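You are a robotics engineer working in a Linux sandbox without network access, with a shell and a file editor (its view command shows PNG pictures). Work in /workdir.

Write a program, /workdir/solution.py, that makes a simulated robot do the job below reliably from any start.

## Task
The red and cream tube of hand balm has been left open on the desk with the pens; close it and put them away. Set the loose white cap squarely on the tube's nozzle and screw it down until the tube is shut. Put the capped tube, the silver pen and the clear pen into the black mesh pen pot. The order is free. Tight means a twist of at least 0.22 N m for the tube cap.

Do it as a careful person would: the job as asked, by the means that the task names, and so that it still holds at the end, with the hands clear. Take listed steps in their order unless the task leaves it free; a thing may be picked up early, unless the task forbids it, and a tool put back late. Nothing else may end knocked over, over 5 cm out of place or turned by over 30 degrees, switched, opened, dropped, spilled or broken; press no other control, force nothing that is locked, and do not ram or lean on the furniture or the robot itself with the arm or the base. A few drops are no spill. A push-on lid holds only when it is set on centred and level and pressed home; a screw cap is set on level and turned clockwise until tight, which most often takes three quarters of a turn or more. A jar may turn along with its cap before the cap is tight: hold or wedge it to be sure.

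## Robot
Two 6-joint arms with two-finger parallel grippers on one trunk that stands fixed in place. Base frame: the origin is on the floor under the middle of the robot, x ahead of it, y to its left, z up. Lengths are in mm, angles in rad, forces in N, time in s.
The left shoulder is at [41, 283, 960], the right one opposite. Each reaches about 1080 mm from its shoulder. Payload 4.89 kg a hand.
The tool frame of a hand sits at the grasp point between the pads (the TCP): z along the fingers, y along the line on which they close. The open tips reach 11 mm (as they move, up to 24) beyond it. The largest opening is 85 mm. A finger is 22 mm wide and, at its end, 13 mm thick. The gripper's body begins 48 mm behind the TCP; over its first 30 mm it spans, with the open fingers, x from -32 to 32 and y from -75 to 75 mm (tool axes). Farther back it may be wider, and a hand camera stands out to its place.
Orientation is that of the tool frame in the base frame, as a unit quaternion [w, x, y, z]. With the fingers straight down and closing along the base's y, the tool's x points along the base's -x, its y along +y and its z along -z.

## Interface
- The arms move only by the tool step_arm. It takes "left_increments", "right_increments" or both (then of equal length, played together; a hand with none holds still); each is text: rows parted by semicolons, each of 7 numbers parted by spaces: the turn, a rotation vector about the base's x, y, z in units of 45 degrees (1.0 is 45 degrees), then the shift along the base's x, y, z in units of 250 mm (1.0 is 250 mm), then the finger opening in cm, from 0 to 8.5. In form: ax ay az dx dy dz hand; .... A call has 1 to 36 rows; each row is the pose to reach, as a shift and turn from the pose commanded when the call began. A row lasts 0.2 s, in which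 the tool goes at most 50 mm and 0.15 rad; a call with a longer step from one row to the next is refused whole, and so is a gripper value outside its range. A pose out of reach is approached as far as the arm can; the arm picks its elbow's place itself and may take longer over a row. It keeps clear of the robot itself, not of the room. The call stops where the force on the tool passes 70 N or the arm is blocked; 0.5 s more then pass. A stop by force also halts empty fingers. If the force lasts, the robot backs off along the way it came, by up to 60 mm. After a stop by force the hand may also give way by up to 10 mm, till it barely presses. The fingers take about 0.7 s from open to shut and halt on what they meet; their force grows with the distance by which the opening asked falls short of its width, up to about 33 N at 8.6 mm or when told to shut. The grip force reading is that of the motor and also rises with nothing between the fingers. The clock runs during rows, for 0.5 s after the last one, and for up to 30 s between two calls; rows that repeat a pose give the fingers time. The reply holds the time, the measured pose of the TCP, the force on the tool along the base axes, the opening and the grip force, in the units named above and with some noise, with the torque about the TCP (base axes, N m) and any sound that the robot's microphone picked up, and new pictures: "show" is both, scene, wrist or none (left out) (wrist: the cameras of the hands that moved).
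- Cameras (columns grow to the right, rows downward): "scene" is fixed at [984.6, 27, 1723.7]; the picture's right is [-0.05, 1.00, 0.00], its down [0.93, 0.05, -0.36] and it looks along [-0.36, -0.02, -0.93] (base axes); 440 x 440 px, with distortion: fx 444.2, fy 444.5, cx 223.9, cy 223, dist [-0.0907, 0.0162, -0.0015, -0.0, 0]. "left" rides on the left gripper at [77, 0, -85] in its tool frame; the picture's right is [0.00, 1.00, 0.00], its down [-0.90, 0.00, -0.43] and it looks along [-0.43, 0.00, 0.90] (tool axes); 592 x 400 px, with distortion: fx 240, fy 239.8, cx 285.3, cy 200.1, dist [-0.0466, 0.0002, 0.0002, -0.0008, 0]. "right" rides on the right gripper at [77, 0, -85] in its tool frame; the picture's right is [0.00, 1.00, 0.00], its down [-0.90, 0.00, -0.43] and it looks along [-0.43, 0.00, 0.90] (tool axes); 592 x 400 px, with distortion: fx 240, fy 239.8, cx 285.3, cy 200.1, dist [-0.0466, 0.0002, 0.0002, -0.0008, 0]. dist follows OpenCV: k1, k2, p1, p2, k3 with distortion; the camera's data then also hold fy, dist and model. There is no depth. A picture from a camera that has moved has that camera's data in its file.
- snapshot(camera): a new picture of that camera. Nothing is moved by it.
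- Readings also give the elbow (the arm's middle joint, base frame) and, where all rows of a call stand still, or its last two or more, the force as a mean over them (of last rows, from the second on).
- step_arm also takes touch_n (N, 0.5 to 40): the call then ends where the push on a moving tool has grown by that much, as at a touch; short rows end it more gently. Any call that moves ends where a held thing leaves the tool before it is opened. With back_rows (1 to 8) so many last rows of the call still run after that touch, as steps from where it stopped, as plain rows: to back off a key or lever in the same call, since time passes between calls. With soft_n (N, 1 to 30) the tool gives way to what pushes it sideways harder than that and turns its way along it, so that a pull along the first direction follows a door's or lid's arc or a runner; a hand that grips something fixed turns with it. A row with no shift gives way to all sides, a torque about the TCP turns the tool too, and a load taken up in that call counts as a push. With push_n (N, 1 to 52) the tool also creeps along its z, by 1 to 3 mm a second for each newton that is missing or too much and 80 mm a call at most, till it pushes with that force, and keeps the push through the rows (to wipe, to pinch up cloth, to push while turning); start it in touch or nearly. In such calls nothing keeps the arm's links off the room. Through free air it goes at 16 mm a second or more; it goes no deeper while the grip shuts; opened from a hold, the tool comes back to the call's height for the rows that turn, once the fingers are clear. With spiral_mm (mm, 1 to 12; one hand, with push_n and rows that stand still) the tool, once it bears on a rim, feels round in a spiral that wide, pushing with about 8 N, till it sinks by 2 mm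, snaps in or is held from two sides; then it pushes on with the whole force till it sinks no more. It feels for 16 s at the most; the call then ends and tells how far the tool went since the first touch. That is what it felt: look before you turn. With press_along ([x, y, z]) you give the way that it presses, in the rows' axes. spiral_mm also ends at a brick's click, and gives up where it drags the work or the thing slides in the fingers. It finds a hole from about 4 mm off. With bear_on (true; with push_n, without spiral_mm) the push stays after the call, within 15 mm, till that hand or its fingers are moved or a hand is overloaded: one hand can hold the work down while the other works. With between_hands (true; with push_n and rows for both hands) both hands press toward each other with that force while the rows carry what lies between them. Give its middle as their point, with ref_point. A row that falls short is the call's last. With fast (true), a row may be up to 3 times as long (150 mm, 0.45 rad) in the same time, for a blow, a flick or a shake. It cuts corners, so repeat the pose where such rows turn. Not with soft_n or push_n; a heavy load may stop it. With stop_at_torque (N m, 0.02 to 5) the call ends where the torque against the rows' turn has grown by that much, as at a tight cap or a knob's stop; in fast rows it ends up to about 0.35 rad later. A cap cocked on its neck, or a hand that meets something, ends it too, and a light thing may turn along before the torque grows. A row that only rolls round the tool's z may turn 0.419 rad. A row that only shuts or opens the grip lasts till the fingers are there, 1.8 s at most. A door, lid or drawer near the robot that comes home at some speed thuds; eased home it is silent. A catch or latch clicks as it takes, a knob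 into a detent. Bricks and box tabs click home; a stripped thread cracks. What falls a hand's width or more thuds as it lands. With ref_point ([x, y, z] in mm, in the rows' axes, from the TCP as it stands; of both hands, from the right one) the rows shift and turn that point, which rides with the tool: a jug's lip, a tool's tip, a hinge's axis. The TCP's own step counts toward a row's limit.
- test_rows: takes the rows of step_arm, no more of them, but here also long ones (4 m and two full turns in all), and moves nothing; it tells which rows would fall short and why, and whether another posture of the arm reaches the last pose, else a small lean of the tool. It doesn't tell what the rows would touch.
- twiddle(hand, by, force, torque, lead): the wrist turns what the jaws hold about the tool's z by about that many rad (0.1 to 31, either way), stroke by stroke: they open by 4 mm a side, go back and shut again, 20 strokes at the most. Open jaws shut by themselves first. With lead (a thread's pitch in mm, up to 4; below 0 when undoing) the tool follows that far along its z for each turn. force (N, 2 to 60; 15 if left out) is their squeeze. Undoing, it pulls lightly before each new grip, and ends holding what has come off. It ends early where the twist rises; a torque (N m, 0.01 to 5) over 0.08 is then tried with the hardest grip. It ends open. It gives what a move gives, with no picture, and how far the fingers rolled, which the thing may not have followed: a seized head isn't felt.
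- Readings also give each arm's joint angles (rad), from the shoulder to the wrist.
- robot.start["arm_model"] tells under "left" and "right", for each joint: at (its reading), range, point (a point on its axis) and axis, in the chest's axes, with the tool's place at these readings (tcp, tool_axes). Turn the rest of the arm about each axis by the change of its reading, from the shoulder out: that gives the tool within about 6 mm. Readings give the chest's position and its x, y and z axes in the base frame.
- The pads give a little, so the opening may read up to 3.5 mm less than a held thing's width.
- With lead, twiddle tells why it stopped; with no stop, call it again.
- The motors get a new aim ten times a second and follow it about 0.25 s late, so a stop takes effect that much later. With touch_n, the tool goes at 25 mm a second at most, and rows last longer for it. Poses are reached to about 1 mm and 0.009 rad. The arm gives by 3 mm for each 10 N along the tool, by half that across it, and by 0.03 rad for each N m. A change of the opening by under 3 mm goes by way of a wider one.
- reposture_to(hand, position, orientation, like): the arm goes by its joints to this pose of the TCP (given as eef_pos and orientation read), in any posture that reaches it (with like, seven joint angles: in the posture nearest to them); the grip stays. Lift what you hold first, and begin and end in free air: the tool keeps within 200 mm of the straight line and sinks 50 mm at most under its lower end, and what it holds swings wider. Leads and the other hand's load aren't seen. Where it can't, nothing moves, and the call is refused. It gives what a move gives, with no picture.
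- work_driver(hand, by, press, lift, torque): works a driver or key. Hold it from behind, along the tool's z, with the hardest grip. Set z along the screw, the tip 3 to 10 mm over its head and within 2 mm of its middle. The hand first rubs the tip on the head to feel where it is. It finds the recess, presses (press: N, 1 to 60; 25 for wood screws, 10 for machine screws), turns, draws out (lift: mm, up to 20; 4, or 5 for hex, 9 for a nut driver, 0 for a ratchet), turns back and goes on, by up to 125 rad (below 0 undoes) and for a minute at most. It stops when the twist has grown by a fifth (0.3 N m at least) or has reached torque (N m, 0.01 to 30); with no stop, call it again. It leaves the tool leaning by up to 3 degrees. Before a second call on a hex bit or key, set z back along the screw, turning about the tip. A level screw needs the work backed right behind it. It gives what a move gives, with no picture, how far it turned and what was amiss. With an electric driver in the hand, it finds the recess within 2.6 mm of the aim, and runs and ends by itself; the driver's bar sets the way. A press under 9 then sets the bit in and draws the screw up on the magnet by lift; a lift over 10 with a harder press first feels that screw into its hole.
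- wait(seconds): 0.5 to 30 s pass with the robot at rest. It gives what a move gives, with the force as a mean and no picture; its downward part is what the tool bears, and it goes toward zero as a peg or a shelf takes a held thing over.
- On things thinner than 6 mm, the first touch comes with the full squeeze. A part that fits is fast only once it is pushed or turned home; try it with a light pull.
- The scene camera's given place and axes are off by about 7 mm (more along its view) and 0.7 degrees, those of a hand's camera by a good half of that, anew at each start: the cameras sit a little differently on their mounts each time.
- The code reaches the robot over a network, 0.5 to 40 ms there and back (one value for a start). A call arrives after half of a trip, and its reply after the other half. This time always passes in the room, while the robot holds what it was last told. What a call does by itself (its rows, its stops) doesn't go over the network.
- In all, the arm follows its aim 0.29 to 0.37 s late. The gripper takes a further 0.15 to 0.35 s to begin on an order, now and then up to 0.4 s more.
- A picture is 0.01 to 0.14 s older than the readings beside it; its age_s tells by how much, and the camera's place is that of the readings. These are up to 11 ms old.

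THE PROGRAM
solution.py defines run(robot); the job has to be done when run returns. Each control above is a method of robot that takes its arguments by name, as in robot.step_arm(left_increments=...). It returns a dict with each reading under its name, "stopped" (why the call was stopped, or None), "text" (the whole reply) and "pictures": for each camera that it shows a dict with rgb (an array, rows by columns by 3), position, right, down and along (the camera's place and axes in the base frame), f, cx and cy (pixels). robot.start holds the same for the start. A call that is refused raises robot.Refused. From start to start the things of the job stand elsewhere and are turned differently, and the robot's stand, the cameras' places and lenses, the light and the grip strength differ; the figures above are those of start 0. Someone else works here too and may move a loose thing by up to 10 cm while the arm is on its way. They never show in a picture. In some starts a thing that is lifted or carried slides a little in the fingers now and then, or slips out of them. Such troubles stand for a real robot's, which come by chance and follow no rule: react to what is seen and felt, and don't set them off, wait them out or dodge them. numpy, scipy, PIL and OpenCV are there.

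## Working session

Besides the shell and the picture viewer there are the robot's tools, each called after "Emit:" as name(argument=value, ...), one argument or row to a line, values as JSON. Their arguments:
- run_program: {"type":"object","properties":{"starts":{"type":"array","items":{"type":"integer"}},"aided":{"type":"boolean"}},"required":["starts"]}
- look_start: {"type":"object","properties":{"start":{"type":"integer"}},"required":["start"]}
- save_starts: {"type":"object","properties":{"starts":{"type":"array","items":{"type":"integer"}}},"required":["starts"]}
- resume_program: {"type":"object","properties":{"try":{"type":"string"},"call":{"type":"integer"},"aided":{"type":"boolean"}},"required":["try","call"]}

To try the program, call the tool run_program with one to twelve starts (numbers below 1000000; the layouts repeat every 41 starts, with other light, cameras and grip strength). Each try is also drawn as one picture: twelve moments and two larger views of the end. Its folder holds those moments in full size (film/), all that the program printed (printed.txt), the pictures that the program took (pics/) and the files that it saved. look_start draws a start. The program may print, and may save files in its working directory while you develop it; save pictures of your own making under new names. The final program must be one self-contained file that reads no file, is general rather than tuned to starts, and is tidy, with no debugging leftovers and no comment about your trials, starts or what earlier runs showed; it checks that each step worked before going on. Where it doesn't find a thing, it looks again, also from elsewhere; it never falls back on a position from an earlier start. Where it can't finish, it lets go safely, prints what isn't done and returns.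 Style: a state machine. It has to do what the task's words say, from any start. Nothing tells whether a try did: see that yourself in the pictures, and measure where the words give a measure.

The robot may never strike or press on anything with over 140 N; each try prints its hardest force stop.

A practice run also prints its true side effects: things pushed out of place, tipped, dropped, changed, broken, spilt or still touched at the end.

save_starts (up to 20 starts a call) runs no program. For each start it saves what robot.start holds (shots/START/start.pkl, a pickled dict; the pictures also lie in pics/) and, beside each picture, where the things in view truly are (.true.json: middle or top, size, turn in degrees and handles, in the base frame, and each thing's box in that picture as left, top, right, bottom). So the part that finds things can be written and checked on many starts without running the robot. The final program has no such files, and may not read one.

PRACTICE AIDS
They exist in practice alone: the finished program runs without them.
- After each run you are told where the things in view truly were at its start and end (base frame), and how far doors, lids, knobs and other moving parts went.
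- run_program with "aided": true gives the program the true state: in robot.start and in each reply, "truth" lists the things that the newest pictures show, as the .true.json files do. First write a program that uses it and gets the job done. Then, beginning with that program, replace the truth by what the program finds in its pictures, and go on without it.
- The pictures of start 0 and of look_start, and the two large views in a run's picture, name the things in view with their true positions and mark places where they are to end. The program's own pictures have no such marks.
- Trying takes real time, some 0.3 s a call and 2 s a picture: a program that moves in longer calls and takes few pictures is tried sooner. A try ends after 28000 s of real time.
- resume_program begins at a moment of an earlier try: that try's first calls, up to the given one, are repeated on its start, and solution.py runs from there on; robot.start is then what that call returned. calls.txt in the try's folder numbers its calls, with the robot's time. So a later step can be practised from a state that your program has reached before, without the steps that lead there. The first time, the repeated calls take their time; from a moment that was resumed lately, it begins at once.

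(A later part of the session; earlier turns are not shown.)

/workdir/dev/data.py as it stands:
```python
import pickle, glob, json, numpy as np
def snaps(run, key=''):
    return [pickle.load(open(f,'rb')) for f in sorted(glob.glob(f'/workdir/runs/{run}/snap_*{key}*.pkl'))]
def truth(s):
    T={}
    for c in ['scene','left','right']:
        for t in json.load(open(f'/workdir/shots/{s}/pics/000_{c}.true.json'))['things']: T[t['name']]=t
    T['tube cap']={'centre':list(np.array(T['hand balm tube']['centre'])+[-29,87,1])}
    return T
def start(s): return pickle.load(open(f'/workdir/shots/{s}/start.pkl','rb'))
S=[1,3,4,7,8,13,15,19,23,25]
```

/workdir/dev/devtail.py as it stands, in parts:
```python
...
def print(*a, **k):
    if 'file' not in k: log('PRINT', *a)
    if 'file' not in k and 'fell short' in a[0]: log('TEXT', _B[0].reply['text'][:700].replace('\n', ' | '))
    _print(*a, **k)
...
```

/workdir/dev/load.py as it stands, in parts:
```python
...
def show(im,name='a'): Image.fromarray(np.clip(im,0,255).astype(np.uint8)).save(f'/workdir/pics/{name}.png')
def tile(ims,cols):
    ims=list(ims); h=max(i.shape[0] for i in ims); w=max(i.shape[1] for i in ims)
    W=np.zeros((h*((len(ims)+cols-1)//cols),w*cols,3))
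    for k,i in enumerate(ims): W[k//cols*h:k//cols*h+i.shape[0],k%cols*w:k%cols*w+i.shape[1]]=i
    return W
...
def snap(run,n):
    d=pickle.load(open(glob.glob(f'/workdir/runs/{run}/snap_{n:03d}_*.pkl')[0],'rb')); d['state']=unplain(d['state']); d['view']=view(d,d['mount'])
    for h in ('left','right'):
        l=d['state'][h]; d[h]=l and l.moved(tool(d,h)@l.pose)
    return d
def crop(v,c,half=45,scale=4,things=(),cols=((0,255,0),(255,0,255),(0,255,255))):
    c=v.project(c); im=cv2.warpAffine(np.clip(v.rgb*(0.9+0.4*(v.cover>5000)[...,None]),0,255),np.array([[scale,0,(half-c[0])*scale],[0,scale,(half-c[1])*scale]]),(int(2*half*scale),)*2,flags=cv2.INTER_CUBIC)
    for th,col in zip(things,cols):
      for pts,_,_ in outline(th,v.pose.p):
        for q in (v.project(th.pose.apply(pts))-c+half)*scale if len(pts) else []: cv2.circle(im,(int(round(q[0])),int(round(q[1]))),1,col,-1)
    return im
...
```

```bash
cd /workdir; cat src/55_fit.py; cat dev/devtail.py dev/exp2.py; cat build.sh
```

```text
# ---------------------------------------------------------------------------------------------------- measuring
#
# An outline is a list of (points, outward, colour): points in the thing's own axes that should lie on an edge in the
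# picture, the way out across that edge, and a measure of colour that falls that way.

STRIP = 0.5


def pale(rgb):
    return (rgb[..., 1] + rgb[..., 2]) / 2


def rosy(rgb):
    return rgb[..., 0] + rgb[..., 2] - 2 * rgb[..., 1]


def grey(rgb):
    return 1.5 * (rgb[..., 2] - rgb[..., 0])


def flanks(eye, along, section):
    """Where the sight from the eye grazes a body at these places on its z axis, and the way out there.

    section(along) gives the half axes of the body's elliptic section.
    """
    (width, depth), (next_width, next_depth) = section(along), section(along + 1)
    u, v, level = eye[0] / width, eye[1] / depth, np.ones((2, len(along)))
    for _ in range(5):
        angles = np.arctan2(v, u) + [[-1], [1]] * np.arccos(np.clip(level / np.hypot(u, v), -0.99, 0.99))
        c, s = np.cos(angles), np.sin(angles)
        taper = c * c * (next_width / width - 1) + s * s * (next_depth / depth - 1)
        level = (level + 1 + (eye[2] - along) * taper) / 2
    points = np.stack([width * c, depth * s, np.broadcast_to(along, c.shape)], -1).reshape(-1, 3)
    return points, unit(np.stack([c / width, s / depth, 0 * c], -1).reshape(-1, 3))


def end_edge(eye, height, radius, facing, count=28):
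    """The part of a cylinder's end that is seen against the background; facing is 1 for its top, -1 for its foot."""
    outward = circle(np.zeros(3), np.eye(3), 1.0, count)
    points = radius * outward + height * Z
    shown = (((eye - points) * outward).sum(1) > 0) != (facing * (eye[2] - height) > 0)
    return points[shown], outward[shown] + facing * Z


def cylinder_outline(eye, low, high, radius, colour, count=28):
    sides = flanks(eye, np.linspace(low + 1.5, high - 1.5, 5), lambda _: (radius, radius))
    ends = end_edge(eye, low, radius, -1, count), end_edge(eye, high, radius, 1, count)
    return [(*edge, colour) for edge in (sides, *ends)]


def tube_outline(eye, capped):
    tail, (first, second, third), shoulder = TUBE_TAIL, TUBE_BANDS, TUBE_SHOULDER
    edges = []
    for low, high, colour in ((first, second, pale), (second, third, rosy), (third, shoulder, pale)):
        edges.append((*flanks(eye, np.arange(low + 2.5, high - 1, 3), tube_section), colour))
    for along, way in ((first, -1), (second, 1), (third, -1), (TUBE_LINE, 1)):
        width, depth = tube_section(along)
        outward = circle(np.zeros(3), np.eye(3), 1.0, 24)
        points = outward * [width, depth, 0] + along * Z
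        shown = (unit(eye - points) * unit(outward / [width, depth, 1])).sum(1) > 0.45
        edges.append((points[shown], np.tile(way * Z, (shown.sum(), 1)), pale))
    if capped:
        return edges
    points, outward = end_edge(eye, shoulder, 11.5, 1, 20)
    beside = np.abs(points @ cross(Z, unit(eye * [1, 1, 0]))) > NOZZLE_RADIUS + 1.5
    edges.append((points[beside], outward[beside], pale))
    if abs(unit(eye - NOZZLE_TOP * Z)[2]) < 0.65:
        edges += cylinder_outline(eye, NOZZLE_FOOT + 1, NOZZLE_TOP, NOZZLE_RADIUS, pale, 12)[::2]
    return edges


def outline(thing, eye):
    eye = thing.pose.inverse().apply(eye)
    if thing.kind == "tube":
        return tube_outline(eye, thing.capped)
    if thing.kind == "cap":
        return cylinder_outline(eye, -CAP_HEIGHT / 2, CAP_HEIGHT / 2, CAP_RADIUS, pale)
    return cylinder_outline(eye, 0.0, POT_HEIGHT, POT_RADIUS, grey, 60)


def seek_edges(thing, view, reach, aloft):
    """For each point of the outline that is in view: its normal in the picture, the edge found along that normal
    within reach (mm), the pixel's size there, and how clear the edge is (0 to 1).

    A thing aloft has an unknown background, which may be lighter than the thing or darker.
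    """
    found = []
    for local, outward, colour in outline(thing, view.pose.p):
        if not len(local):
            continue
        points, outward = thing.pose.apply(local), outward @ thing.pose.R.T
        sight = points - view.pose.p
        along = np.cross(np.cross(thing.axis, local @ thing.pose.R.T), sight)
        flank = np.abs(outward @ thing.axis) < 1e-6
        across = np.where(flank[:, None], outward, along * np.sign((along * outward).sum(1))[:, None])
        pixels, size = view.project(points), np.linalg.norm(sight, axis=1) / view.K[0, 0]
        normals = unit(view.project(points + 0.1 * unit(across)) - pixels)
        offsets = np.arange(-1, 1.001, 1 / 16) * (reach / size.mean() + 2)
        step = offsets[1] - offsets[0]
        rgb, seen = view.colours(pixels[:, None] + offsets[:, None] * normals[:, None], view.depth(points)[:, None])
        fall = -ndimage.gaussian_filter1d(colour(rgb), 0.7 / step, axis=1, order=1, mode="nearest") / step
        if aloft:
            fall = np.maximum(fall, -0.5 * fall)
        best = np.argmax((fall * (1 - 0.4 * (offsets / offsets[-1]) ** 2))[:, 1:-1], 1) + 1
        before, peak, after = (fall[np.arange(len(best)), best + k] for k in (-1, 0, 1))
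        offset = offsets[best] + step * np.clip(0.5 * (before - after) / np.minimum(before + after - 2 * peak, -1e-6), -1, 1)
        clear = np.clip((peak - 1.5) / 5, 0, 1)
        found.append(np.column_stack([local, normals, pixels + offset[:, None] * normals, size, clear])[seen[:, 16]])
    found = np.vstack(found)
    return found[:, :3], found[:, 3:5], found[:, 5:7], found[:, 7], found[:, 8]


def fit_outline(thing, views, axes, spread, aloft=False):
    """Move the thing until its outline lies on the edges in the views.

    `spread` tells how far it may be off: shifts along the given axes and turns about them, through its middle.
    The score of the result is the share of its outline that lies on clear edges.
    """
    pivot, steps = Pose(thing.p, axes), np.diag(spread)[np.flatnonzero(spread)]
    local, x, ones = pivot.inverse() @ thing.pose, np.zeros(len(steps)), np.eye(len(steps))
    for reach in (6.0, 3.0, 1.5, 1.2):
        edges = [seek_edges(thing, view, reach, aloft) for view in views]
        sizes, clear = (np.concatenate([edge[k] for edge in edges]) for k in (3, 4))
        if len(clear) < 8:
            return replace(thing, score=0.0)

        def gaps(x):
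            pose = pivot.nudged(x @ steps) @ local
            return sizes * np.concatenate([((view.project(pose.apply(points)) - found) * normals).sum(1)
                                           for view, (points, normals, found, _, _) in zip(views, edges)])

        first, change = gaps(x), 0 * x
        slopes = np.column_stack([(gaps(x + 0.01 * one) - first) / 0.01 for one in ones])
        for _ in range(8):                  # least squares, weighted anew each time against stray edges
            weights = clear ** 2 / np.hypot(1, clear * (first + slopes @ change) * 4 / reach)
            pull = 1 / np.hypot(1, (x + change) * 4 / reach)
            change = -np.linalg.solve(slopes.T * weights @ slopes + np.diag(pull), slopes.T * weights @ first + pull * x)
        x = x + change
        thing = thing.moved(pivot.nudged(x @ steps) @ local)
    return replace(thing, score=float(np.mean(clear * (np.abs(gaps(x)) < 1.0 + 0.4 * sizes))))


def fit_on_desk(thing, views):
    """As fit_outline, for a thing that can only shift on the desk and turn on it."""
    return fit_outline(thing, views, np.eye(3), [10, 10, 0, 0, 0, 10 * thing.lies])


def measure_rim(tube, views, aloft=False):
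    """Where the rim of the cap is on the tube's axis, or None if the tube has no cap on."""
    cap = fit_outline(cap_on(tube), views, tube.pose.R, [1.5, 1.5 * aloft, 3, 0, 0, 0], aloft)
    log("rim", rim_height(cap, tube), cap.score, tube.pose.inverse().apply(cap.p)) if aloft else 0  #DEV
    return rim_height(cap, tube) if cap.score > 0.5 and rim_height(cap, tube) > TUBE_SHOULDER else None


def fit_cap(cap, views, desk):
    """The cap, standing or on its side, whichever fits best. Which end is open is left undecided."""
    ways = [standing("cap", cap.p, desk)] + [lying("cap", cap.p, yaw, desk) for yaw in range(0, 180, 30)]
    return fit_on_desk(max((fit_on_desk(way, views) for way in ways), key=lambda way: way.score), views)


def face_cap(cap, views):
    """The cap, turned end for end if need be, or None if no end is in view. Its mouth is a rim round a darker inside."""
    votes = []
    for view, facing in itertools.product(views, (1, -1)):
        eye, level = cap.pose.inverse().apply(view.pose.p), facing * CAP_HEIGHT / 2
        slant = facing * unit(eye - level * Z)[2]
        if slant > 0.3:
            rim = (end_edge(eye, level, 1.0, facing)[0] * [1, 1, 0])[None] * np.linspace(10, 12, 9)[:, None, None]
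            inside = np.array([circle(np.zeros(3), np.eye(3), radius, 24) for radius in (3, 5, 7, 8)])
            rim, inside = (lightness(view.sample(cap.pose.apply(points + level * Z))[0]) for points in (rim, inside))
            hollow = np.median(rim.max(0)) - np.percentile(inside, 25)
            face_cap.debug.append((facing, round(slant, 2), round(hollow, 2)))  #DEV
            votes.append(facing * slant * np.clip(0.17 - hollow, -0.17, 0.17))
    return cap.moved(cap.pose.nudged([0, 0, 0, 180 * (sum(votes) < 0), 0, 0])) if votes else None
face_cap.debug = []  #DEV


def pen_strip(pen, view, side):
    """The picture along a pen's line in cells of STRIP mm, with the places along it and across it."""
    along, across = np.arange(-125, 125.01, STRIP), np.arange(-side, side + 0.01, STRIP)
    return *view.sample(grid(pen.p, pen.pose.R[:, 0], pen.axis, across, along)), along, across


def fit_pen_line(pen, view, desk, side):
    """Shift the pen by up to `side` and turn it a little onto the ridge in the picture.

    The score of the result is the share of its visible length that lies on a ridge.
    """
    rgb, seen, along, across = pen_strip(pen, view, side + 18)
    line, flank = cv2.blur(pen_colour(rgb), (7, 15)), round(9 / STRIP)
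    ridge = np.maximum(line - np.maximum(np.roll(line, flank, 0), np.roll(line, -flank, 0)), -0.1) * seen
    trials = np.array(list(itertools.product(np.arange(-side, side + 0.1, 0.5), np.linspace(-side, side, 25) / 100)))
    columns = np.flatnonzero(np.abs(along) < pen.length / 2 - 10)
    rows = np.round((trials[:, :1] + trials[:, 1:] * along[columns] - across[0]) / STRIP).astype(int)
    best = np.argmax(ridge[rows, columns].mean(1) - 0.05 * np.abs(trials[:, 1]))
    shown = seen[rows[best], columns]
    score = (ridge[rows[best], columns][shown] > 0.12).mean() if shown.sum() * STRIP > 20 else 0.0
    offset, slope = trials[best][:, None] * pen.pose.R[:, 0]
    return lying("pen", pen.p + offset, bearing(pen.axis + slope), desk, length=pen.length, score=score)


def measure_pen(pen, view, desk):
    """A pen's line and both its ends from close by, or None. Its button is at the end with the black clip."""
    pen = fit_pen_line(fit_pen_line(pen, view, desk, 9.0), view, desk, 3.0)
    rgb, seen, along, across = pen_strip(pen, view, 12.0)
    colour, seen = pen_colour(rgb), seen[np.abs(across) < 5].all(0)
    ridge = colour[np.abs(across) < 1.6].mean(0) - np.minimum(colour[across < -8].mean(0), colour[across > 8].mean(0))
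    level = max(np.median(ridge[np.abs(along) < 50]), 0.05)
    total = np.r_[0, np.cumsum(np.clip(ridge / level - 0.45, -0.45, 0.45) * seen)]
    runs = [(total[n:] - total[:-n], n) for n in range(round(138 / STRIP), round(166 / STRIP))]
    gains, count = max(runs, key=lambda run: run[0].max())
    first = int(gains.argmax())
    if pen.score < 0.75 or not np.pad(seen, 8)[first:first + count + 16].all():
        return None
    value = cv2.blur(np.log(rgb.max(-1) + 8), (15, 1))
    shade = cv2.morphologyEx(value, cv2.MORPH_BLACKHAT, np.ones((13, 1))) - 0.5 * value
    shade = shade[np.abs(across) < 5.6, first:first + count].max(0)
    clip = slice(round(14 / STRIP), round(42 / STRIP))
    way = 1 if shade[::-1][clip].mean() > shade[clip].mean() else -1
    measure_pen.debug = (rgb[:, max(first - 20, 0):first + count + 20], shade[::-1][clip].mean() - shade[clip].mean())  #DEV
    return lying("pen", pen.at(along[first:first + count].mean()), bearing(way * pen.axis), desk,
                 length=count * STRIP, score=pen.score)




# ------------------------------------------------------------------ development hooks
import pickle
np.set_printoptions(suppress=True, precision=1, linewidth=200)
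_B = [None]
def _fmt(a):
    if isinstance(a, Thing): return f"<{a.kind} {np.round(a.p, 1)} ax {bearing(a.axis):.0f}/{angle_between(a.axis, Z):.0f} s {a.score:.2f}{f' L{a.length:.0f}' if a.length else ''}>"
    if isinstance(a, Pose): return f"({np.round(a.p, 1)} z {bearing(a.z):.0f}/{angle_between(a.z, -Z):.0f} x {bearing(a.R[:, 0]):.0f})"
    if isinstance(a, float): return f"{a:.2f}"
    return str(a)
def log(*a):
    b = _B[0]
    with open('log.txt', 'a') as f: print(f"[{getattr(b, 'n', 0)} {b.readings.get('t', 0):.0f}s]", *map(_fmt, a), file=f)
def truth(body):
    T = {t['name']: t for t in body.readings.get('truth') or []}
    return ' '.join(f"{k}:{T[k]['centre']}t{T[k].get('tilt')}" for k in ('hand balm tube', 'tube cap') if k in T)
_init, _call, _view = Body.__init__, Body.call, Body.view
def _init2(self, robot):
    _init(self, robot); self.n = 0; _B[0] = self
def _call2(self, control, **kw):
    self.n += 1
    r = _call(self, control, **kw); self.reply = r
    extra = [l for l in r.get('text', '').split('\n') if l.startswith(('sound', 'heard')) or 'sound' in l]
    if extra or (r.get('stopped') and 'touch_n' not in kw): log('  call', control, r.get('stopped'), extra)
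    if 'left the tool' in (r.get('stopped') or ''):
        for a in (self.left, self.right):
            if a.load and a.name in r['stopped']: log('SLIP', a.held, f'seam {bearing(a.held.pose.R[:, 0]):.0f} edge {self.room.from_edge(a.held.p):.0f} high {a.held.p[2] - self.room.desk:.0f}')
    return r
def _view2(self, camera):
    v = _view(self, camera)
    st = dict(room=None if self.room is None else (self.room.origin, self.room.pot and vars(self.room.pot), [vars(t) for t in self.room.things], [vars(t) for t in self.room.stowed]), left=self.left.load and vars(self.left.load), right=self.right.load and vars(self.right.load))
    def plain(x):
        if isinstance(x, Pose): return ('Pose', x.p, x.R)
        if isinstance(x, dict): return {k: plain(v) for k, v in x.items()}
        if isinstance(x, (list, tuple)): return [plain(v) for v in x]
        return x
    pickle.dump(dict(pic=self.reply['pictures'][camera], cam=camera, mount=self.mounts[camera], read={k: v for k, v in self.readings.items() if k != 'pictures'}, truth=self.reply.get('truth'), state=plain(st)), open(f'snap_{self.n:03d}_{camera}.pkl', 'wb'))
    return v
Body.__init__, Body.call, Body.view = _init2, _call2, _view2
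_print = print
def print(*a, **k):
    if 'file' not in k: log('PRINT', *a)
    if 'file' not in k and 'fell short' in a[0]: log('TEXT', _B[0].reply['text'][:700].replace('\n', ' | '))
    _print(*a, **k)
_run = run
def run(robot):
    try: _run(robot)
    except SystemExit: pass
# forced drops, to practise the recovery
_play = Arm.play
_rng = np.random.default_rng(int(DROP_SEED := 1))
_drops = {}
def _play2(self, poses, **o):
    kind = self.load and self.load.kind + '+' * self.load.capped + self.name[0]
    if kind and not o and len(poses) > 9 and kind in ('capr', 'tube+r', 'penr', 'penl') and self.other.opening != 50 and _drops.get(kind, 0) < 2 \
            and max(p.p[2] for p in poses) > self.body.room.desk + 120 and np.linalg.norm(poses[-1].p - self.pose.p) > 60:
        _drops[kind] = _drops.get(kind, 0) + 1
        k = int(np.random.default_rng(int(self.pose.p.sum() * 10)).integers(len(poses) // 3, len(poses) - 2))
        stopped = _play(self, poses[:k] + poses[k - 1:k] * 2)
        if stopped: return stopped
        room = self.body.room
        log('SLIP forced', self.held, f'seam {bearing(self.held.pose.R[:, 0]):.0f} edge {room.from_edge(self.held.p):.0f} high {self.held.p[2] - room.desk:.0f}')
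        self.grip = 50.0; _play(self, [self.pose] * 3); self.grip = 0.0; _play(self, [self.pose] * 3)
        return 'forced drop'
    return _play(self, poses, **o)
Arm.play = _play2
#!/bin/bash
# ./build.sh dev [experiment] | final
cd /workdir
if [ "$1" = final ]; then cat src/[0-9]*.py | grep -v '#DEV' > solution.py; else cat src/[0-9]*.py dev/devtail.py ${2:+dev/$2.py} > solution.py; fi
python3 -c "import ast;ast.parse(open('/workdir/solution.py').read())" && wc -l solution.py
```

```bash
cd /workdir/dev; cat lg.sh; cat load.py | head -120; ls ../runs/021_start0; ./lg.sh 021_start0 300 380 200 | head -70
```

```text
#!/bin/bash
# lg.sh run from to : compact log
awk -v a=${2:-0} -v b=${3:-9999} '{n=substr($1,2)+0; if(n>=a&&n<=b)print}' /workdir/runs/$1/log.txt | grep -v 'STATE' | sed 's/hand balm //g; s/  */ /g; s/\[ /[/g; s/\.0\b//g' | cut -c1-${4:-200}
import glob,time,sys
for f in sorted(glob.glob('/workdir/src/[0-9]*.py')): exec(compile(open(f).read(),f,'exec'))
from data import *
from PIL import Image
np.set_printoptions(suppress=True,precision=2,linewidth=170)
cal=pickle.load(open('/workdir/dev/cal.pkl','rb'))
def true_room(s):
    T=truth(s); c=T['hand balm tube']['centre']; room=Room([c[0]-149,c[1]-143,752.5])
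    room.pot=standing('pot',T['pen pot']['centre'],752.5)
    room.things=[lying('tube',c,-91,752.5),standing('cap',T['tube cap']['centre'],752.5)]+[lying('pen',T[n]['centre'],T[n]['yaw'],752.5,length=L) for n,L in (('silver pen',147),('clear pen',159))]
    return room
def tool(d,h):
    w,x,y,z=d['read'][h+'_orientation']; return Pose(np.array(d['read'][h+'_eef_pos']),Rotation.from_quat([x,y,z,w]).as_matrix())
KIN={'left':Kinematics(1),'right':Kinematics(-1)}
def mask(v,read):
    for h,k in KIN.items():
        T=tool({'read':read},h); w=read[h+'_gripper_width']
        v.hide([T.apply(list(itertools.product(*zip(a,b)))) for a,b in hand_boxes(w)],k.link_balls(k.joints(T,limits=False)))
    return v
def view(d,mount=np.zeros(6)): return mask(View(d['pic'],mount),d['read'])
def show(im,name='a'): Image.fromarray(np.clip(im,0,255).astype(np.uint8)).save(f'/workdir/pics/{name}.png')
def tile(ims,cols):
    ims=list(ims); h=max(i.shape[0] for i in ims); w=max(i.shape[1] for i in ims)
    W=np.zeros((h*((len(ims)+cols-1)//cols),w*cols,3))
    for k,i in enumerate(ims): W[k//cols*h:k//cols*h+i.shape[0],k%cols*w:k%cols*w+i.shape[1]]=i
    return W
class FakeRobot:
    Refused=RuntimeError
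    def __init__(s,st): s.start=st
def fake_body(s):
    b=Body(FakeRobot(start(s))); b.room=true_room(s)
    for a in (b.left,b.right): b.readings[a.name+'_eef_pos']=list(a.home.p)
    return b
def ps(P): return f'{P.p.round()} z:{bearing(P.z):.0f}/{angle_between(P.z,-Z):.0f} x:{bearing(P.R[:,0]):.0f}'
def unplain(x):
    if isinstance(x,(list,tuple)) and len(x)==3 and isinstance(x[0],str) and x[0]=='Pose': return Pose(x[1],x[2])
    if isinstance(x,dict) and 'kind' in x: return Thing(**{k:unplain(v) for k,v in x.items()})
    if isinstance(x,dict): return {k:unplain(v) for k,v in x.items()}
    if isinstance(x,(list,tuple)): return [unplain(v) for v in x]
    return x
def snap(run,n):
    d=pickle.load(open(glob.glob(f'/workdir/runs/{run}/snap_{n:03d}_*.pkl')[0],'rb')); d['state']=unplain(d['state']); d['view']=view(d,d['mount'])
    for h in ('left','right'):
        l=d['state'][h]; d[h]=l and l.moved(tool(d,h)@l.pose)
    return d
def crop(v,c,half=45,scale=4,things=(),cols=((0,255,0),(255,0,255),(0,255,255))):
    c=v.project(c); im=cv2.warpAffine(np.clip(v.rgb*(0.9+0.4*(v.cover>5000)[...,None]),0,255),np.array([[scale,0,(half-c[0])*scale],[0,scale,(half-c[1])*scale]]),(int(2*half*scale),)*2,flags=cv2.INTER_CUBIC)
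    for th,col in zip(things,cols):
      for pts,_,_ in outline(th,v.pose.p):
        for q in (v.project(th.pose.apply(pts))-c+half)*scale if len(pts) else []: cv2.circle(im,(int(round(q[0])),int(round(q[1]))),1,col,-1)
    return im
def body_at(run,n):
    d=snap(run,n); b=Body(FakeRobot(d['read'])); o,pot,things,stowed=d['state']['room']; b.room=Room(o); b.room.pot,b.room.things,b.room.stowed=pot,things,stowed
    b.left.load,b.right.load=d['state']['left'],d['state']['right']; return b,Planner(b),d
def put(arm,pose,opening=None):
    q=Rotation.from_matrix(pose.R).as_quat(); r=arm.body.readings; r[arm.name+'_eef_pos']=list(pose.p); r[arm.name+'_orientation']=[q[3],*q[:3]]
    if opening is not None: r[arm.name+'_gripper_width']=opening
calls.txt
film
film.png
log.txt
pics
printed.txt
snap_001_scene.pkl
snap_005_left.pkl
snap_007_left.pkl
snap_010_left.pkl
snap_012_left.pkl
snap_014_left.pkl
snap_017_right.pkl
snap_019_right.pkl
snap_022_right.pkl
snap_024_right.pkl
snap_026_right.pkl
snap_028_scene.pkl
snap_031_scene.pkl
snap_033_left.pkl
snap_035_left.pkl
snap_053_scene.pkl
snap_055_left.pkl
snap_057_left.pkl
snap_070_right.pkl
snap_094_scene.pkl
snap_097_left.pkl
snap_099_left.pkl
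snap_119_scene.pkl
snap_122_left.pkl
snap_127_right.pkl
snap_131_left.pkl
snap_151_scene.pkl
snap_154_left.pkl
snap_156_left.pkl
snap_170_right.pkl
snap_196_scene.pkl
snap_199_right.pkl
snap_204_left.pkl
snap_222_scene.pkl
snap_225_right.pkl
snap_230_left.pkl
snap_235_right.pkl
snap_256_scene.pkl
snap_259_right.pkl
snap_263_left.pkl
snap_276_right.pkl
snap_291_right.pkl
snap_292_left.pkl
snap_295_left.pkl
snap_296_right.pkl
snap_299_left.pkl
snap_302_left.pkl
snap_303_right.pkl
snap_313_left.pkl
snap_330_scene.pkl
snap_333_left.pkl
snap_335_left.pkl
snap_355_scene.pkl
snap_358_left.pkl
snap_363_right.pkl
snap_382_scene.pkl
snap_385_left.pkl
snap_388_left.pkl
snap_409_scene.pkl
snap_412_left.pkl
snap_415_left.pkl
snap_435_scene.pkl
snap_438_left.pkl
snap_441_left.pkl
snap_461_scene.pkl
snap_464_right.pkl
snap_469_left.pkl
snap_489_scene.pkl
snap_492_right.pkl
snap_495_right.pkl
snap_515_scene.pkl
snap_518_right.pkl
snap_523_left.pkl
snap_537_scene.pkl
snap_538_left.pkl
snap_539_right.pkl
snap_546_scene.pkl
snap_547_scene.pkl
snap_549_right.pkl
snap_552_right.pkl
snap_554_right.pkl
snap_558_left.pkl
snap_561_left.pkl
snap_563_left.pkl
snap_567_right.pkl
snap_569_right.pkl
snap_572_right.pkl
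snap_578_scene.pkl
snap_579_scene.pkl
snap_581_right.pkl
snap_584_right.pkl
snap_586_right.pkl
snap_590_left.pkl
snap_594_left.pkl
snap_596_left.pkl
snap_599_right.pkl
solution.py
[300 677s] call twiddle the twist at the wrist rose to the torque asked for []
[300 677s] twiddle the twist at the wrist rose to the torque asked for 5.67 4 27.90 tube:[809, 85, 820]t12 tube cap:[806, 74, 872]t12
[303 681s] tube in hand <tube [-16. -0. 17.] ax -0/84 s 0.86> ([-17. 0. 18.3] z -0/99 x -90) 0.77
[303 681s] rim 47.05 0.91 [-0.5 4. 54.6]
[307 690s] grip 24.10
[312 700s] grip 15.00
[314 712s] call twiddle the twist at the wrist rose to the torque asked for []
[314 712s] twiddle the twist at the wrist rose to the torque asked for 0.14 2 15.20 tube:[811, 91, 838]t15 tube cap:[807, 78, 889]t15
[318 718s] grip 24.00
[321 726s] stow right ([746. -140.1 879.8] z 160/12 x -113) 103.00
[322 731s] SLIP forced <tube [756.2 -133.2 911. ] ax -20/12 s 0.77> seam 70 edge 102 high 158
[324 735s] PRINT Setback: the right hand was stopped: forced drop.
[330 746s] seen <pot [720.3 -128.1 752.6] ax 0/0 s 0.75> <pen [932.8 51.8 757.1] ax 108/90 s 0.45 L153> <pen [833.8 30.7 757.1] ax 144/90 s 0.43 L153> []
[333 755s] pen <pen [831.3 32.4 757.1] ax -34/90 s 1.00 L144> -1.7152075
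[333 755s] shift left ([831.3 32.4 776.4] z -0/0 x 146) ([829. 29. 776.4] z 0/0 x 120)
[335 760s] again <pen [831.3 32.4 757.1] ax -34/90 s 1.00 L144> <pen [831.3 32.4 757.1] ax -35/90 s 1.00 L144>
[341 768s] touch [0.5 -0.6 0.5]
[345 774s] grip 10.60
[355 794s] seen <pot [720.2 -127.7 752.6] ax 0/0 s 0.81> <pen [932.8 51.8 757.1] ax 108/90 s 0.44 L153> <pen [829.4 26.5 757.1] ax 120/90 s 0.44 L153> []
[358 803s] pen <pen [827.9 28.2 757.1] ax -60/90 s 1.00 L147> -0.944913
[358 803s] take right ([852.9 -15. 778.8] z 120/26 x 120)
[363 816s] again <pen [827.9 28.2 757.1] ax -60/90 s 1.00 L147> <pen [827.9 28.2 757.1] ax -60/90 s 1.00 L147>
[369 825s] touch [-0.2 -0.4 0.5]
[373 831s] grip 10.40
[374 833s] stow right ([733.5 -133.9 883.6] z -82/54 x 105) 110.00
[375 837s] SLIP forced <pen [736.6 -133.4 968.1] ax -57/17 s 1.00 L147> seam 10 edge 83 high 215
[376 839s] call step_arm None ['heard: thud']
[377 841s] PRINT Setback: the right hand was stopped: forced drop.
```

```bash
cd /workdir/dev; cat > t50.py <<'E'
from load import *
ims=[]
for n in (330,547):
    d=snap('021_start0',n); v=d['view']
    ims.append(crop(v,np.array([780,-200,760.]),half=75,scale=3))
for n in (549,552):
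    d=snap('021_start0',n); ims.append(cv2.resize(d['view'].rgb,(666,450)))
show(tile(ims,2))
E
python3 t50.py; sed -n 318,330p ../runs/021_start0/calls.txt | cut -c1-200; cat ../runs/021_start27/printed.txt | tail -12
```

```text
318 717.9 s step_arm
319 719.7 s step_arm
320 721.4 s step_arm
321 726.3 s step_arm
322 731.1 s step_arm
323 732.8 s step_arm
324 734.8 s step_arm
325 736.4 s wait
326 738.2 s step_arm
327 739.9 s step_arm
328 744.0 s step_arm
329 745.5 s step_arm
330 745.5 s snapshot
Setback: the right hand was stopped: forced drop.
Setback: the right hand was stopped: forced drop.
Setback: the right hand was stopped: forced drop.
Setback: the right hand was stopped: forced drop.
Setback: the left hand was stopped: forced drop.
Setback: the left hand was stopped: forced drop.
Setback: the right hand was stopped: forced drop.
Done: the shut tube and both pens are in the pot.
```

View /workdir/pics/a.png

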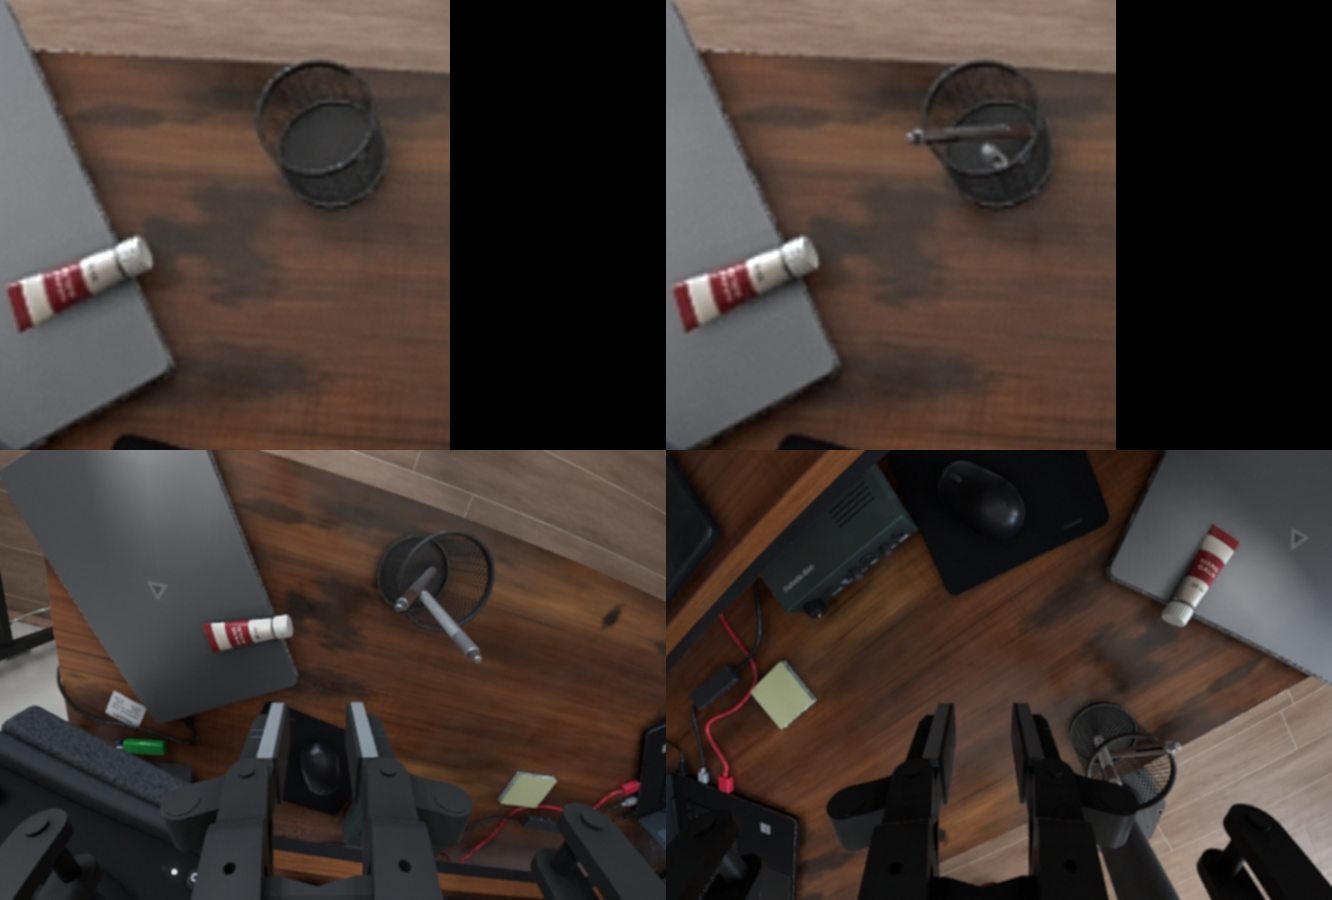

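```bash
cd /workdir/dev; cat slips.py; for r in 01 020; do python3 slips.py $r | grep real; done; ls ../runs | tr '\n' ' '
```

```text
# where slipped things landed
from load import *
import re
NAMES={'tube':['hand balm tube'],'cap':['tube cap'],'pen':['silver pen','clear pen']}
for run in sorted(sum((glob.glob(f'/workdir/runs/{a}*') for a in sys.argv[1:]),[])):
    snaps_=[(int(f.split('snap_')[1].split('_')[0]),f) for f in glob.glob(run+'/snap_*.pkl')]; snaps_.sort()
    for l in open(run+'/log.txt'):
        m=re.match(r'\[(\d+) .*SLIP (forced )?<(\w+) \[(.*?)\] ax (\S+) .*edge (\S+) high (\S+)',l)
        if not m: continue
        n=int(m[1]); p=np.array(m[4].split(),float); land=None; seen={}
        for k,f in [x for x in snaps_ if x[0]>n][:6]:
            for t in pickle.load(open(f,'rb'))['truth'] or []:
                if t['name'] in NAMES[m[3]]: seen.setdefault(t['name'],t)
        before={}
        for k,f in [x for x in snaps_ if x[0]<n and 'scene' in x[1]][-1:]:
            before={t['name']:t for t in pickle.load(open(f,'rb'))['truth'] or []}
        c=[t for nm,t in seen.items() if m[3]!='pen' or nm not in before or np.linalg.norm(np.array(t['centre'])-before[nm]['centre'])>2]
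        t=min(c,key=lambda t:flat_distance(t['centre'],p),default=None)
        print(run.split('/')[-1],n,'F' if m[2] else 'real',m[3],'ax',m[5],'edge',m[6],'high',m[7],'->',t and f"d{(np.array(t['centre'])-p)[:2].round()} z{t['centre'][2]:.0f} t{t['tilt']}")
003_start0 004_start0 005_start0 006_start0 007_start0 008_start0 009_start0 010_start0 011_start0 012_start1 012_start13 012_start15 012_start19 012_start23 012_start25 012_start3 012_start4 012_start7 012_start8 013_start0 014_start1 014_start16 014_start25 014_start4 015_start25 016_start2 016_start3 016_start66 016_start7 016_start8 016_start9 017_start0 017_start1 017_start16 017_start9 018_start0 018_start1 018_start27 018_start50 019_start2 019_start3 019_start66 019_start8 020_start2 020_start21 020_start22 020_start25 021_start0 021_start1 021_start16 021_start27 Traceback (most recent call last):
  File "/workdir/dev/slips.py", line 7, in <module>
    for l in open(run+'/log.txt'):
             ~~~~^^^^^^^^^^^^^^^^
FileNotFoundError: [Errno 2] No such file or directory: '/workdir/runs/010_start0/log.txt'
```

```bash
cd /workdir/dev; ./lg.sh 021_start27 60 420 190 | grep -v "touch\|again\|grip " | head -90
```

```text
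[68 154s] capping ([903.5 192. 824.3] z -90/14 x -90) ([804. 102.1 774.7] z -180/0 x -120) ([893. 50. 837.7] z -98/75 x -98) ([884.4 -9.6 943.5] z 82/21 x 172)
[84 188s] SLIP forced <cap [875.3 6.9 915.4] ax -95/19 s 1.00> seam -60 edge 122 high 163
[85 190s] call step_arm None ['heard: thud']
[86 192s] PRINT Setback: the right hand was stopped: forced drop.
[101 223s] seen <pot [811. -113.1 752.7] ax 0/0 s 0.80> <tube [883.1 201.1 759. ] ax -91/82 s 0.90> <cap [857.4 -45.6 764.7] ax 46/90 s 0.84> <pen [982.5 168.8 757.2] ax 108/90 s 0.45 L153> 
[104 233s] cap <cap [858. -45.3 760.2] ax 0/0 s 1.00> <cap [858. -45.3 760.2] ax 0/0 s 1.00> [(1, np.float64(0.98), np.float32(-0)), (1, np.float64(0.99), np.float32(-0))] tube:[884, 202, 75
[104 233s] shift right ([858. -45.3 774.7] z 0/0 x 45) ([853. 3. 774.7] z 0/0 x 45)
[127 280s] seen <pot [811.2 -113.1 752.7] ax 0/0 s 0.77> <tube [883.1 201.1 759. ] ax -91/82 s 0.92> <cap [851.8 2. 760.2] ax 0/0 s 0.92> <pen [982.5 168.8 757.2] ax 108/90 s 0.45 L153> <pen
[131 292s] cap <cap [853.5 3.2 760.2] ax 0/0 s 1.00> <cap [853.5 3.2 760.2] ax 0/0 s 1.00> [(1, np.float64(0.99), np.float32(-0)), (1, np.float64(0.98), np.float32(0))] tube:[884, 202, 759]t
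[144 312s] capping ([902.4 192.2 824. ] z -89/14 x -90) ([853.5 3.2 774.7] z -180/0 x -150) ([893. 50. 837.7] z -98/75 x -98) ([885.2 -9.5 943.8] z 82/21 x 172)
[159 342s] SLIP forced <cap [870.2 -1.4 876.1] ax -95/12 s 1.00> seam -22 edge 117 high 123
[160 344s] call step_arm None ['heard: thud']
[161 345s] PRINT Setback: the right hand was stopped: forced drop.
[176 376s] seen <pot [811.4 -113.2 752.7] ax 0/0 s 0.72> <tube [882.1 201.6 759. ] ax -90/82 s 0.88> <cap [871.9 5.3 760.2] ax 0/0 s 0.87> <pen [982.5 168.8 757.2] ax 108/90 s 0.45 L153> <pe
[179 387s] cap <cap [873.2 6.3 760.2] ax 0/0 s 0.89> <cap [873.2 6.3 760.2] ax 0/0 s 0.89> [(1, np.float64(0.98), np.float32(0)), (1, np.float64(0.98), np.float32(0.1))] tube:[882, 202, 759]
[179 387s] shift left ([873.2 6.3 774.7] z -0/0 x 90) ([853. 3. 774.7] z 0/0 x 90)
[201 424s] seen <pot [811.3 -113.5 752.7] ax 0/0 s 0.69> <tube [882.1 201.6 759. ] ax -90/82 s 0.88> <cap [852.1 1.1 760.2] ax 0/0 s 0.87> <pen [982.5 168.8 757.2] ax 108/90 s 0.45 L153> <pe
[205 436s] cap <cap [853.3 2.3 760.2] ax 0/0 s 1.00> <cap [853.3 2.3 760.2] ax 0/0 s 1.00> [(1, np.float64(0.98), np.float32(0.1)), (1, np.float64(0.98), np.float32(0.01))] tube:[882, 202, 7
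[219 464s] capping ([903.4 192.4 824.2] z -90/14 x -90) ([853.3 2.3 774.7] z -180/0 x -150) ([893. 50. 837.7] z -98/75 x -98) ([884.4 -10. 943.7] z 82/21 x 172)
[238 498s] tube in hand <tube [-15.1 0.4 17.1] ax -0/84 s 0.88> ([-15.2 -0.1 18.6] z -0/95 x -90) 0.83
[242 504s] cap in hand <cap [0.2 -0.2 17.4] ax -75/180 s 1.00> ([0.2 -0.2 17.3] z -149/0 x -150) 0.80
[245 508s] pre 56.80 tube:[890, 37, 818]t22 tube cap:[887, 15, 878]t20
[246 511s] set False 49.86 tube:[890, 37, 817]t21 tube cap:[887, 17, 871]t20 [-0.7, -0.2, 2.6]
[248 514s] pre 56.74 tube:[890, 36, 818]t21 tube cap:[887, 15, 879]t20
[249 517s] set True 49.82 tube:[890, 37, 817]t19 tube cap:[887, 19, 872]t19 [0.6, -0.4, 0.4]
[251 546s] call twiddle the twist at the wrist rose to the torque asked for []
[251 546s] twiddle the twist at the wrist rose to the torque asked for 5.57 4 28.00 tube:[890, 37, 817]t19 tube cap:[887, 20, 868]t19
[256 552s] tube in hand <tube [-15.2 -0.1 18.6] ax -0/85 s 0.83> ([-15.4 0.5 17.2] z -0/93 x -90) 0.85
[256 552s] rim 45.73 0.88 [-0.6 0.3 53.2]
[267 600s] call twiddle the twist at the wrist rose to the torque asked for []
[267 600s] twiddle the twist at the wrist rose to the torque asked for 3.86 4 15.30 tube:[890, 42, 834]t17 tube cap:[890, 26, 886]t17
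[275 617s] stow right ([834.3 -122.2 880.7] z 160/12 x -110) 103.00
[276 620s] SLIP forced <tube [828.1 -17.3 933.7] ax -90/15 s 0.85> seam 79 edge 75 high 181
[277 622s] call step_arm None ['heard: thud, thud']
[278 624s] PRINT Setback: the right hand was stopped: forced drop.
[284 636s] seen <pot [810.9 -113. 752.7] ax 0/0 s 0.74> <tube [848.5 53.1 759. ] ax 91/82 s 0.95> <pen [982.5 168.8 757.2] ax 108/90 s 0.45 L153> <pen [1033.7 -61.8 757.2] ax 120/90 s 0.45 L
[306 681s] tube in hand <tube [-15.4 0.4 16.8] ax 0/84 s 0.95> ([-17.3 -0.1 18.3] z 0/95 x -89) 0.74
[315 705s] call twiddle the twist at the wrist rose to the torque asked for []
[315 705s] twiddle the twist at the wrist rose to the torque asked for 0.02 2 28.10 tube:[891, 41, 818]t21 tube cap:[888, 21, 868]t21
[320 709s] tube in hand <tube [-17.3 -0.1 18.3] ax 0/85 s 0.74> ([-17.1 0.4 17.6] z -0/95 x -90) 0.78
[320 709s] rim 45.59 0.89 [-0.6 0.1 53.1]
[331 742s] call twiddle the twist at the wrist rose to the torque asked for []
[331 742s] twiddle the twist at the wrist rose to the torque asked for 0.59 2 15.00 tube:[892, 46, 837]t20 tube cap:[890, 27, 887]t20
[339 758s] stow right ([833.7 -122.3 879.8] z 162/12 x -111) 103.00
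[340 761s] SLIP forced <tube [828.8 -13.5 938.3] ax -92/16 s 0.78> seam 79 edge 76 high 186
[341 762s] call step_arm None ['heard: thud, thud']
[342 765s] PRINT Setback: the right hand was stopped: forced drop.
[347 774s] seen <pot [811.7 -113.4 752.7] ax 0/0 s 0.70> <tube [862.9 67.7 759. ] ax 70/82 s 0.88> <pen [982.5 168.8 757.2] ax 108/90 s 0.45 L153> <pen [1033.7 -61.8 757.2] ax 120/90 s 0.45 
[367 818s] tube in hand <tube [-14.8 0.2 16.7] ax -0/84 s 0.88> ([-17. -0.1 18.2] z -0/95 x -90) 0.71
[376 842s] call twiddle the twist at the wrist rose to the torque asked for []
[376 842s] twiddle the twist at the wrist rose to the torque asked for 0.02 2 28.40 tube:[891, 40, 817]t22 tube cap:[888, 21, 867]t22
[381 846s] tube in hand <tube [-17. -0.1 18.2] ax -0/85 s 0.71> ([-16.6 0.1 17.2] z 0/95 x -90) 0.79
[381 846s] rim 45.48 0.90 [-0.8 0.3 53. ]
[390 900s] call twiddle the twist at the wrist rose to the torque asked for []
[390 900s] twiddle the twist at the wrist rose to the torque asked for 3.96 5 15.00 tube:[892, 46, 837]t21 tube cap:[889, 27, 887]t21
[398 916s] stow right ([834.4 -121.4 880.5] z 161/12 x -111) 103.00
[402 921s] pot <pot [811.7 -113.4 752.7] ax 0/0 s 0.70> <pot [811.7 -113.1 752.7] ax 0/0 s 0.81> [0.75, 0.89, 0.88]
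[404 928s] lowered [0.1 -0.4 0.6]
[409 938s] seen <pot [811.1 -112.7 752.7] ax 0/0 s 0.78> <pen [982.5 168.8 757.2] ax 108/90 s 0.45 L153> <pen [1033.7 -61.8 757.2] ax 120/90 s 0.45 L153> []
[412 948s] pen <pen [986. 157. 757.2] ax 107/90 s 1.00 L161> 0.7388796
[412 948s] take left ([969.5 211.5 778.9] z -73/26 x -73)
```

```bash
cd /workdir/dev; python3 slips.py 012 013 014 015 016 017 018 019 020 2>&1 | grep "real\|F cap" ; grep -h "left the tool" ../runs/01[2-9]*/log.txt ../runs/020*/log.txt | cut -c1-160 | head -5; grep -c "left the tool" ../runs/01[2-9]*/log.txt ../runs/020*/log.txt | grep -v ":0" | tr '\n' ' '
```

```text
[61 122s]   call step_arm stopped in row 7 (right hand): the held thing left the tool; the commanded pose is now the measured one []
[61 122s] PRINT Setback: the right hand was stopped: stopped in row 7 (right hand): the held thing left the tool; the commanded pose is now the measured one
[41 82s]   call step_arm stopped in row 7 (left hand): the held thing left the tool; the commanded pose is now the measured one []
[41 82s] PRINT Setback: the left hand was stopped: stopped in row 7 (left hand): the held thing left the tool; the commanded pose is now the measured one
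[63 143s]   call step_arm stopped in row 7 (left hand): the held thing left the tool; the commanded pose is now the measured one []
../runs/014_start16/log.txt:2 ../runs/014_start4/log.txt:2 ../runs/016_start2/log.txt:10 ../runs/016_start3/log.txt:1 ../runs/016_start7/log.txt:5 ../runs/016_start8/log.txt:8 ../runs/019_start2/log.txt:10 ../runs/019_start3/log.txt:5 ../runs/020_start2/log.txt:5 ../runs/020_start21/log.txt:6 ../runs/020_start22/log.txt:12 
```

```bash
cd /workdir/dev; for r in 014_start16 014_start4 016_start2 016_start3 016_start7 016_start8 019_start2 019_start3 020_start2 020_start21 020_start22; do echo "== $r"; grep -h -B3 "call step_arm stopped.*left the tool" ../runs/$r/log.txt | grep -v "^--" | awk '/STATE/{s=$4} /left the tool/&&/call/{print $1,s,$7,$8,$9,$10}' | tr '\n' ';'; echo; grep -h "STATE\|left the tool" ../runs/$r/log.txt | awk '/STATE/{s=$4} /left the tool/&&/call/{printf "%s ", s}'; echo; done
```

```text
== 014_start16
[61  row 7 (right hand):;
shift 
== 014_start4
[41  row 7 (left hand):;
shift 
== 016_start2
[63  row 7 (left hand):;[191  row 7 (right hand):;[213 stow row 15 (left hand):;[263 stow row 9 (left hand):;[282 stow row 18 (left hand):;
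take_tube take_pen stow stow stow 
== 016_start3
[45 recover row 2 (left hand):;
recover 
== 016_start7
[154 stow row 18 (left hand):;[249 stow row 11 (left hand):;
stow stow 
== 016_start8
[79 meet row 8 (right hand):;[116 meet row 9 (right hand):;[224 recover row 11 (left hand):;[280 recover row 7 (left hand):;
meet meet recover take_tube 
== 019_start2
[41  row 7 (left hand):;[100 meet row 14 (right hand):;[183 meet row 8 (right hand):;[281 stow row 11 (right hand):;[315 stow row 7 (right hand):;
shift meet meet stow shift 
== 019_start3
[85 meet row 13 (left hand):;[115 meet row 7 (left hand):;[141 recover row 1 (left hand):;
meet take_tube recover 
== 020_start2
[66  row 7 (left hand):;[137 stow row 8 (right hand):;
take_tube stow 
== 020_start21
[138  row 7 (left hand):;[181 regrip row 10 (right hand):;[204 regrip row 7 (left hand):;
take_tube regrip take_tube 
== 020_start22
[66 take_cap row 8 (left hand):;[102 meet row 10 (right hand):;[198 meet row 11 (right hand):;[278 stow row 7 (right hand):;[450 stow row 8 (right hand):;[468 stow row 7 (left hand):;
take_cap meet meet stow stow shift 
```

```bash
cd /workdir; cat > solution.py <<'E'
def run(robot):
    print(robot.start["right_eef_pos"], robot.start["stopped"])
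    robot.wait(seconds=2)
E
cd dev; ./lg.sh 019_start2 80 101 200; ./lg.sh 020_start22 90 103 200;  ./lg.sh 020_start22 180 199 200
```

```text
[83 176s] grip 28.10
[84 178s] capping ([819.3 291.9 823.9] z -49/14 x -50) ([775.8 125.1 775.2] z -180/0 x -120) ([842. 100. 838.3] z -107/80 x -107) ([826.7 52.5 949.4] z 72/16 x 163)
[88 188s] again <cap [775.8 125.1 760.8] ax 0/0 s 1.00> <cap [775.8 124.6 760.8] ax 0/0 s 1.00>
[94 197s] touch [0.2 0.2 -0.4]
[98 203s] grip 23.80
[100 208s] call step_arm stopped in row 14 (right hand): the held thing left the tool; the commanded pose is now the measured one ['heard: thud']
[100 208s] PRINT Setback: the right hand was stopped: stopped in row 14 (right hand): the held thing left the tool; the commanded pose is now the measured one.
[90 202s] again <cap [750.3 152.3 759.5] ax 0/0 s 1.00> <cap [750.2 152.2 759.5] ax 0/0 s 1.00>
[96 211s] touch [-0.2 0.6 1.2]
[100 216s] grip 24.30
[102 221s] call step_arm stopped in row 10 (right hand): the held thing left the tool; the commanded pose is now the measured one []
[102 221s] PRINT Setback: the right hand was stopped: stopped in row 10 (right hand): the held thing left the tool; the commanded pose is now the measured one.
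[181 394s] grip 28.40
[182 397s] capping ([778.8 294.8 824. ] z -50/14 x -50) ([750.5 154.1 773.9] z -180/0 x -120) ([842. 150. 837.] z -98/80 x -98) ([835. 98.8 947.6] z 82/16 x 172)
[186 407s] again <cap [750.5 154.1 759.5] ax 0/0 s 1.00> <cap [750.6 154.2 759.5] ax 0/0 s 1.00>
[192 416s] touch [-0. -0.1 1.1]
[196 421s] grip 24.10
[198 426s] call step_arm stopped in row 11 (right hand): the held thing left the tool; the commanded pose is now the measured one []
[198 426s] PRINT Setback: the right hand was stopped: stopped in row 11 (right hand): the held thing left the tool; the commanded pose is now the measured one.
```

Emit:
resume_program(
  try="019_start2",
  call=100,
)

```text
start 2: the program ran to its end; ended at 211 s after 1 calls; force stops 0; side effects: balm is still touched; picture: runs/022_start2/film.png
truly, at the start (base frame, mm): hand balm tube middle [849.0, 93.0, 759.0], turned -1.0 degrees; pen pot middle [801.0, -143.0, 802.0], turned -121.0 degrees; silver pen middle [920.0, -58.0, 758.0], turned -90.0 degrees; clear pen middle [1003.0, -29.0, 758.0], turned 36.0 degrees; bench side speaker level knob middle [961.0, -462.0, 970.0], turned to 135.0 degrees (shut 0.0, open 270.0); grey laptop lid middle [857.0, -450.0, 770.0], turned to -0.0 degrees (shut 0.0, open 105.0); grey laptop middle [858.0, -451.0, 759.0], turned -147.0 degrees; tube cap middle [820.0, 180.0, 760.0], turned -90.0 degrees
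truly, at the end (base frame, mm): hand balm tube middle [811.0, 302.0, 804.0], turned 40.0 degrees; pen pot middle [801.0, -143.0, 802.0], turned -121.0 degrees; silver pen middle [920.0, -58.0, 758.0], turned -90.0 degrees; clear pen middle [1003.0, -29.0, 758.0], turned 36.0 degrees; laptop second ctrl key middle [928.0, 419.0, 766.0], slid to -0.0 (shut 0.0, open 1.0); tube cap middle [827.0, 119.0, 765.0], turned 151.0 degrees; laptop fn key middle [906.0, 444.0, 766.0], slid to -0.0 (shut 0.0, open 1.0); laptop second shift key middle [937.0, 437.0, 766.0], slid to -0.0 (shut 0.0, open 1.0); laptop slash key middle [914.0, 463.0, 766.0], slid to -0.0 (shut 0.0, open 1.0); red video plug middle [996.0, 371.0, 760.0], turned 42.0 degrees; laptop enter key middle [954.0, 446.0, 766.0], slid to -0.0 (shut 0.0, open 1.0); laptop quote key middle [934.0, 469.0, 766.0], slid to -0.0 (shut 0.0, open 1.0); laptop semicolon key middle [921.0, 483.0, 766.0], slid to -0.0 (shut 0.0, open 1.0); laptop backslash key middle [973.0, 453.0, 766.0], slid to -0.0 (shut 0.0, open 1.0); laptop letter l key middle [909.0, 497.0, 766.0], slid to -0.0 (shut 0.0, open 1.0); laptop close bracket key middle [957.0, 471.0, 766.0], slid to -0.0 (shut 0.0, open 1.0)
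truly, parts that move: bench side speaker level knob turns from 0 (shut) to 270 (open) degrees: 135 at the start, 135 to 135 on the way, 135 at the end; grey laptop lid turns from 0 (shut) to 105 (open) degrees: -0 at the start, -0 to -0 on the way, -0 at the end; volume knob turns from 0 (shut) to 270 (open) degrees: 0 at the start, 0 to 0 on the way, 0 at the end; mic gain knob turns from 0 (shut) to 270 (open) degrees: 0 at the start, 0 to 0 on the way, 0 at the end; line gain knob turns from 0 (shut) to 270 (open) degrees: 0 at the start, 0 to 0 on the way, 0 at the end; monitor screen turns from 0 (shut) to 16 (open) degrees: -0 at the start, -0 to -0 on the way, -0 at the end; mouse click button slides from 0 (shut) to 1 (open) mm: -0 at the start, -0 to -0 on the way, -0 at the end; mouse wheel turns from 0 (shut) to 360 (open) degrees: 0 at the start, 0 to 0 on the way, 0 at the end
[825.6, 53.4, 947.7] stopped in row 14 (right hand): the held thing left the tool; the commanded pose is now the measured one
```

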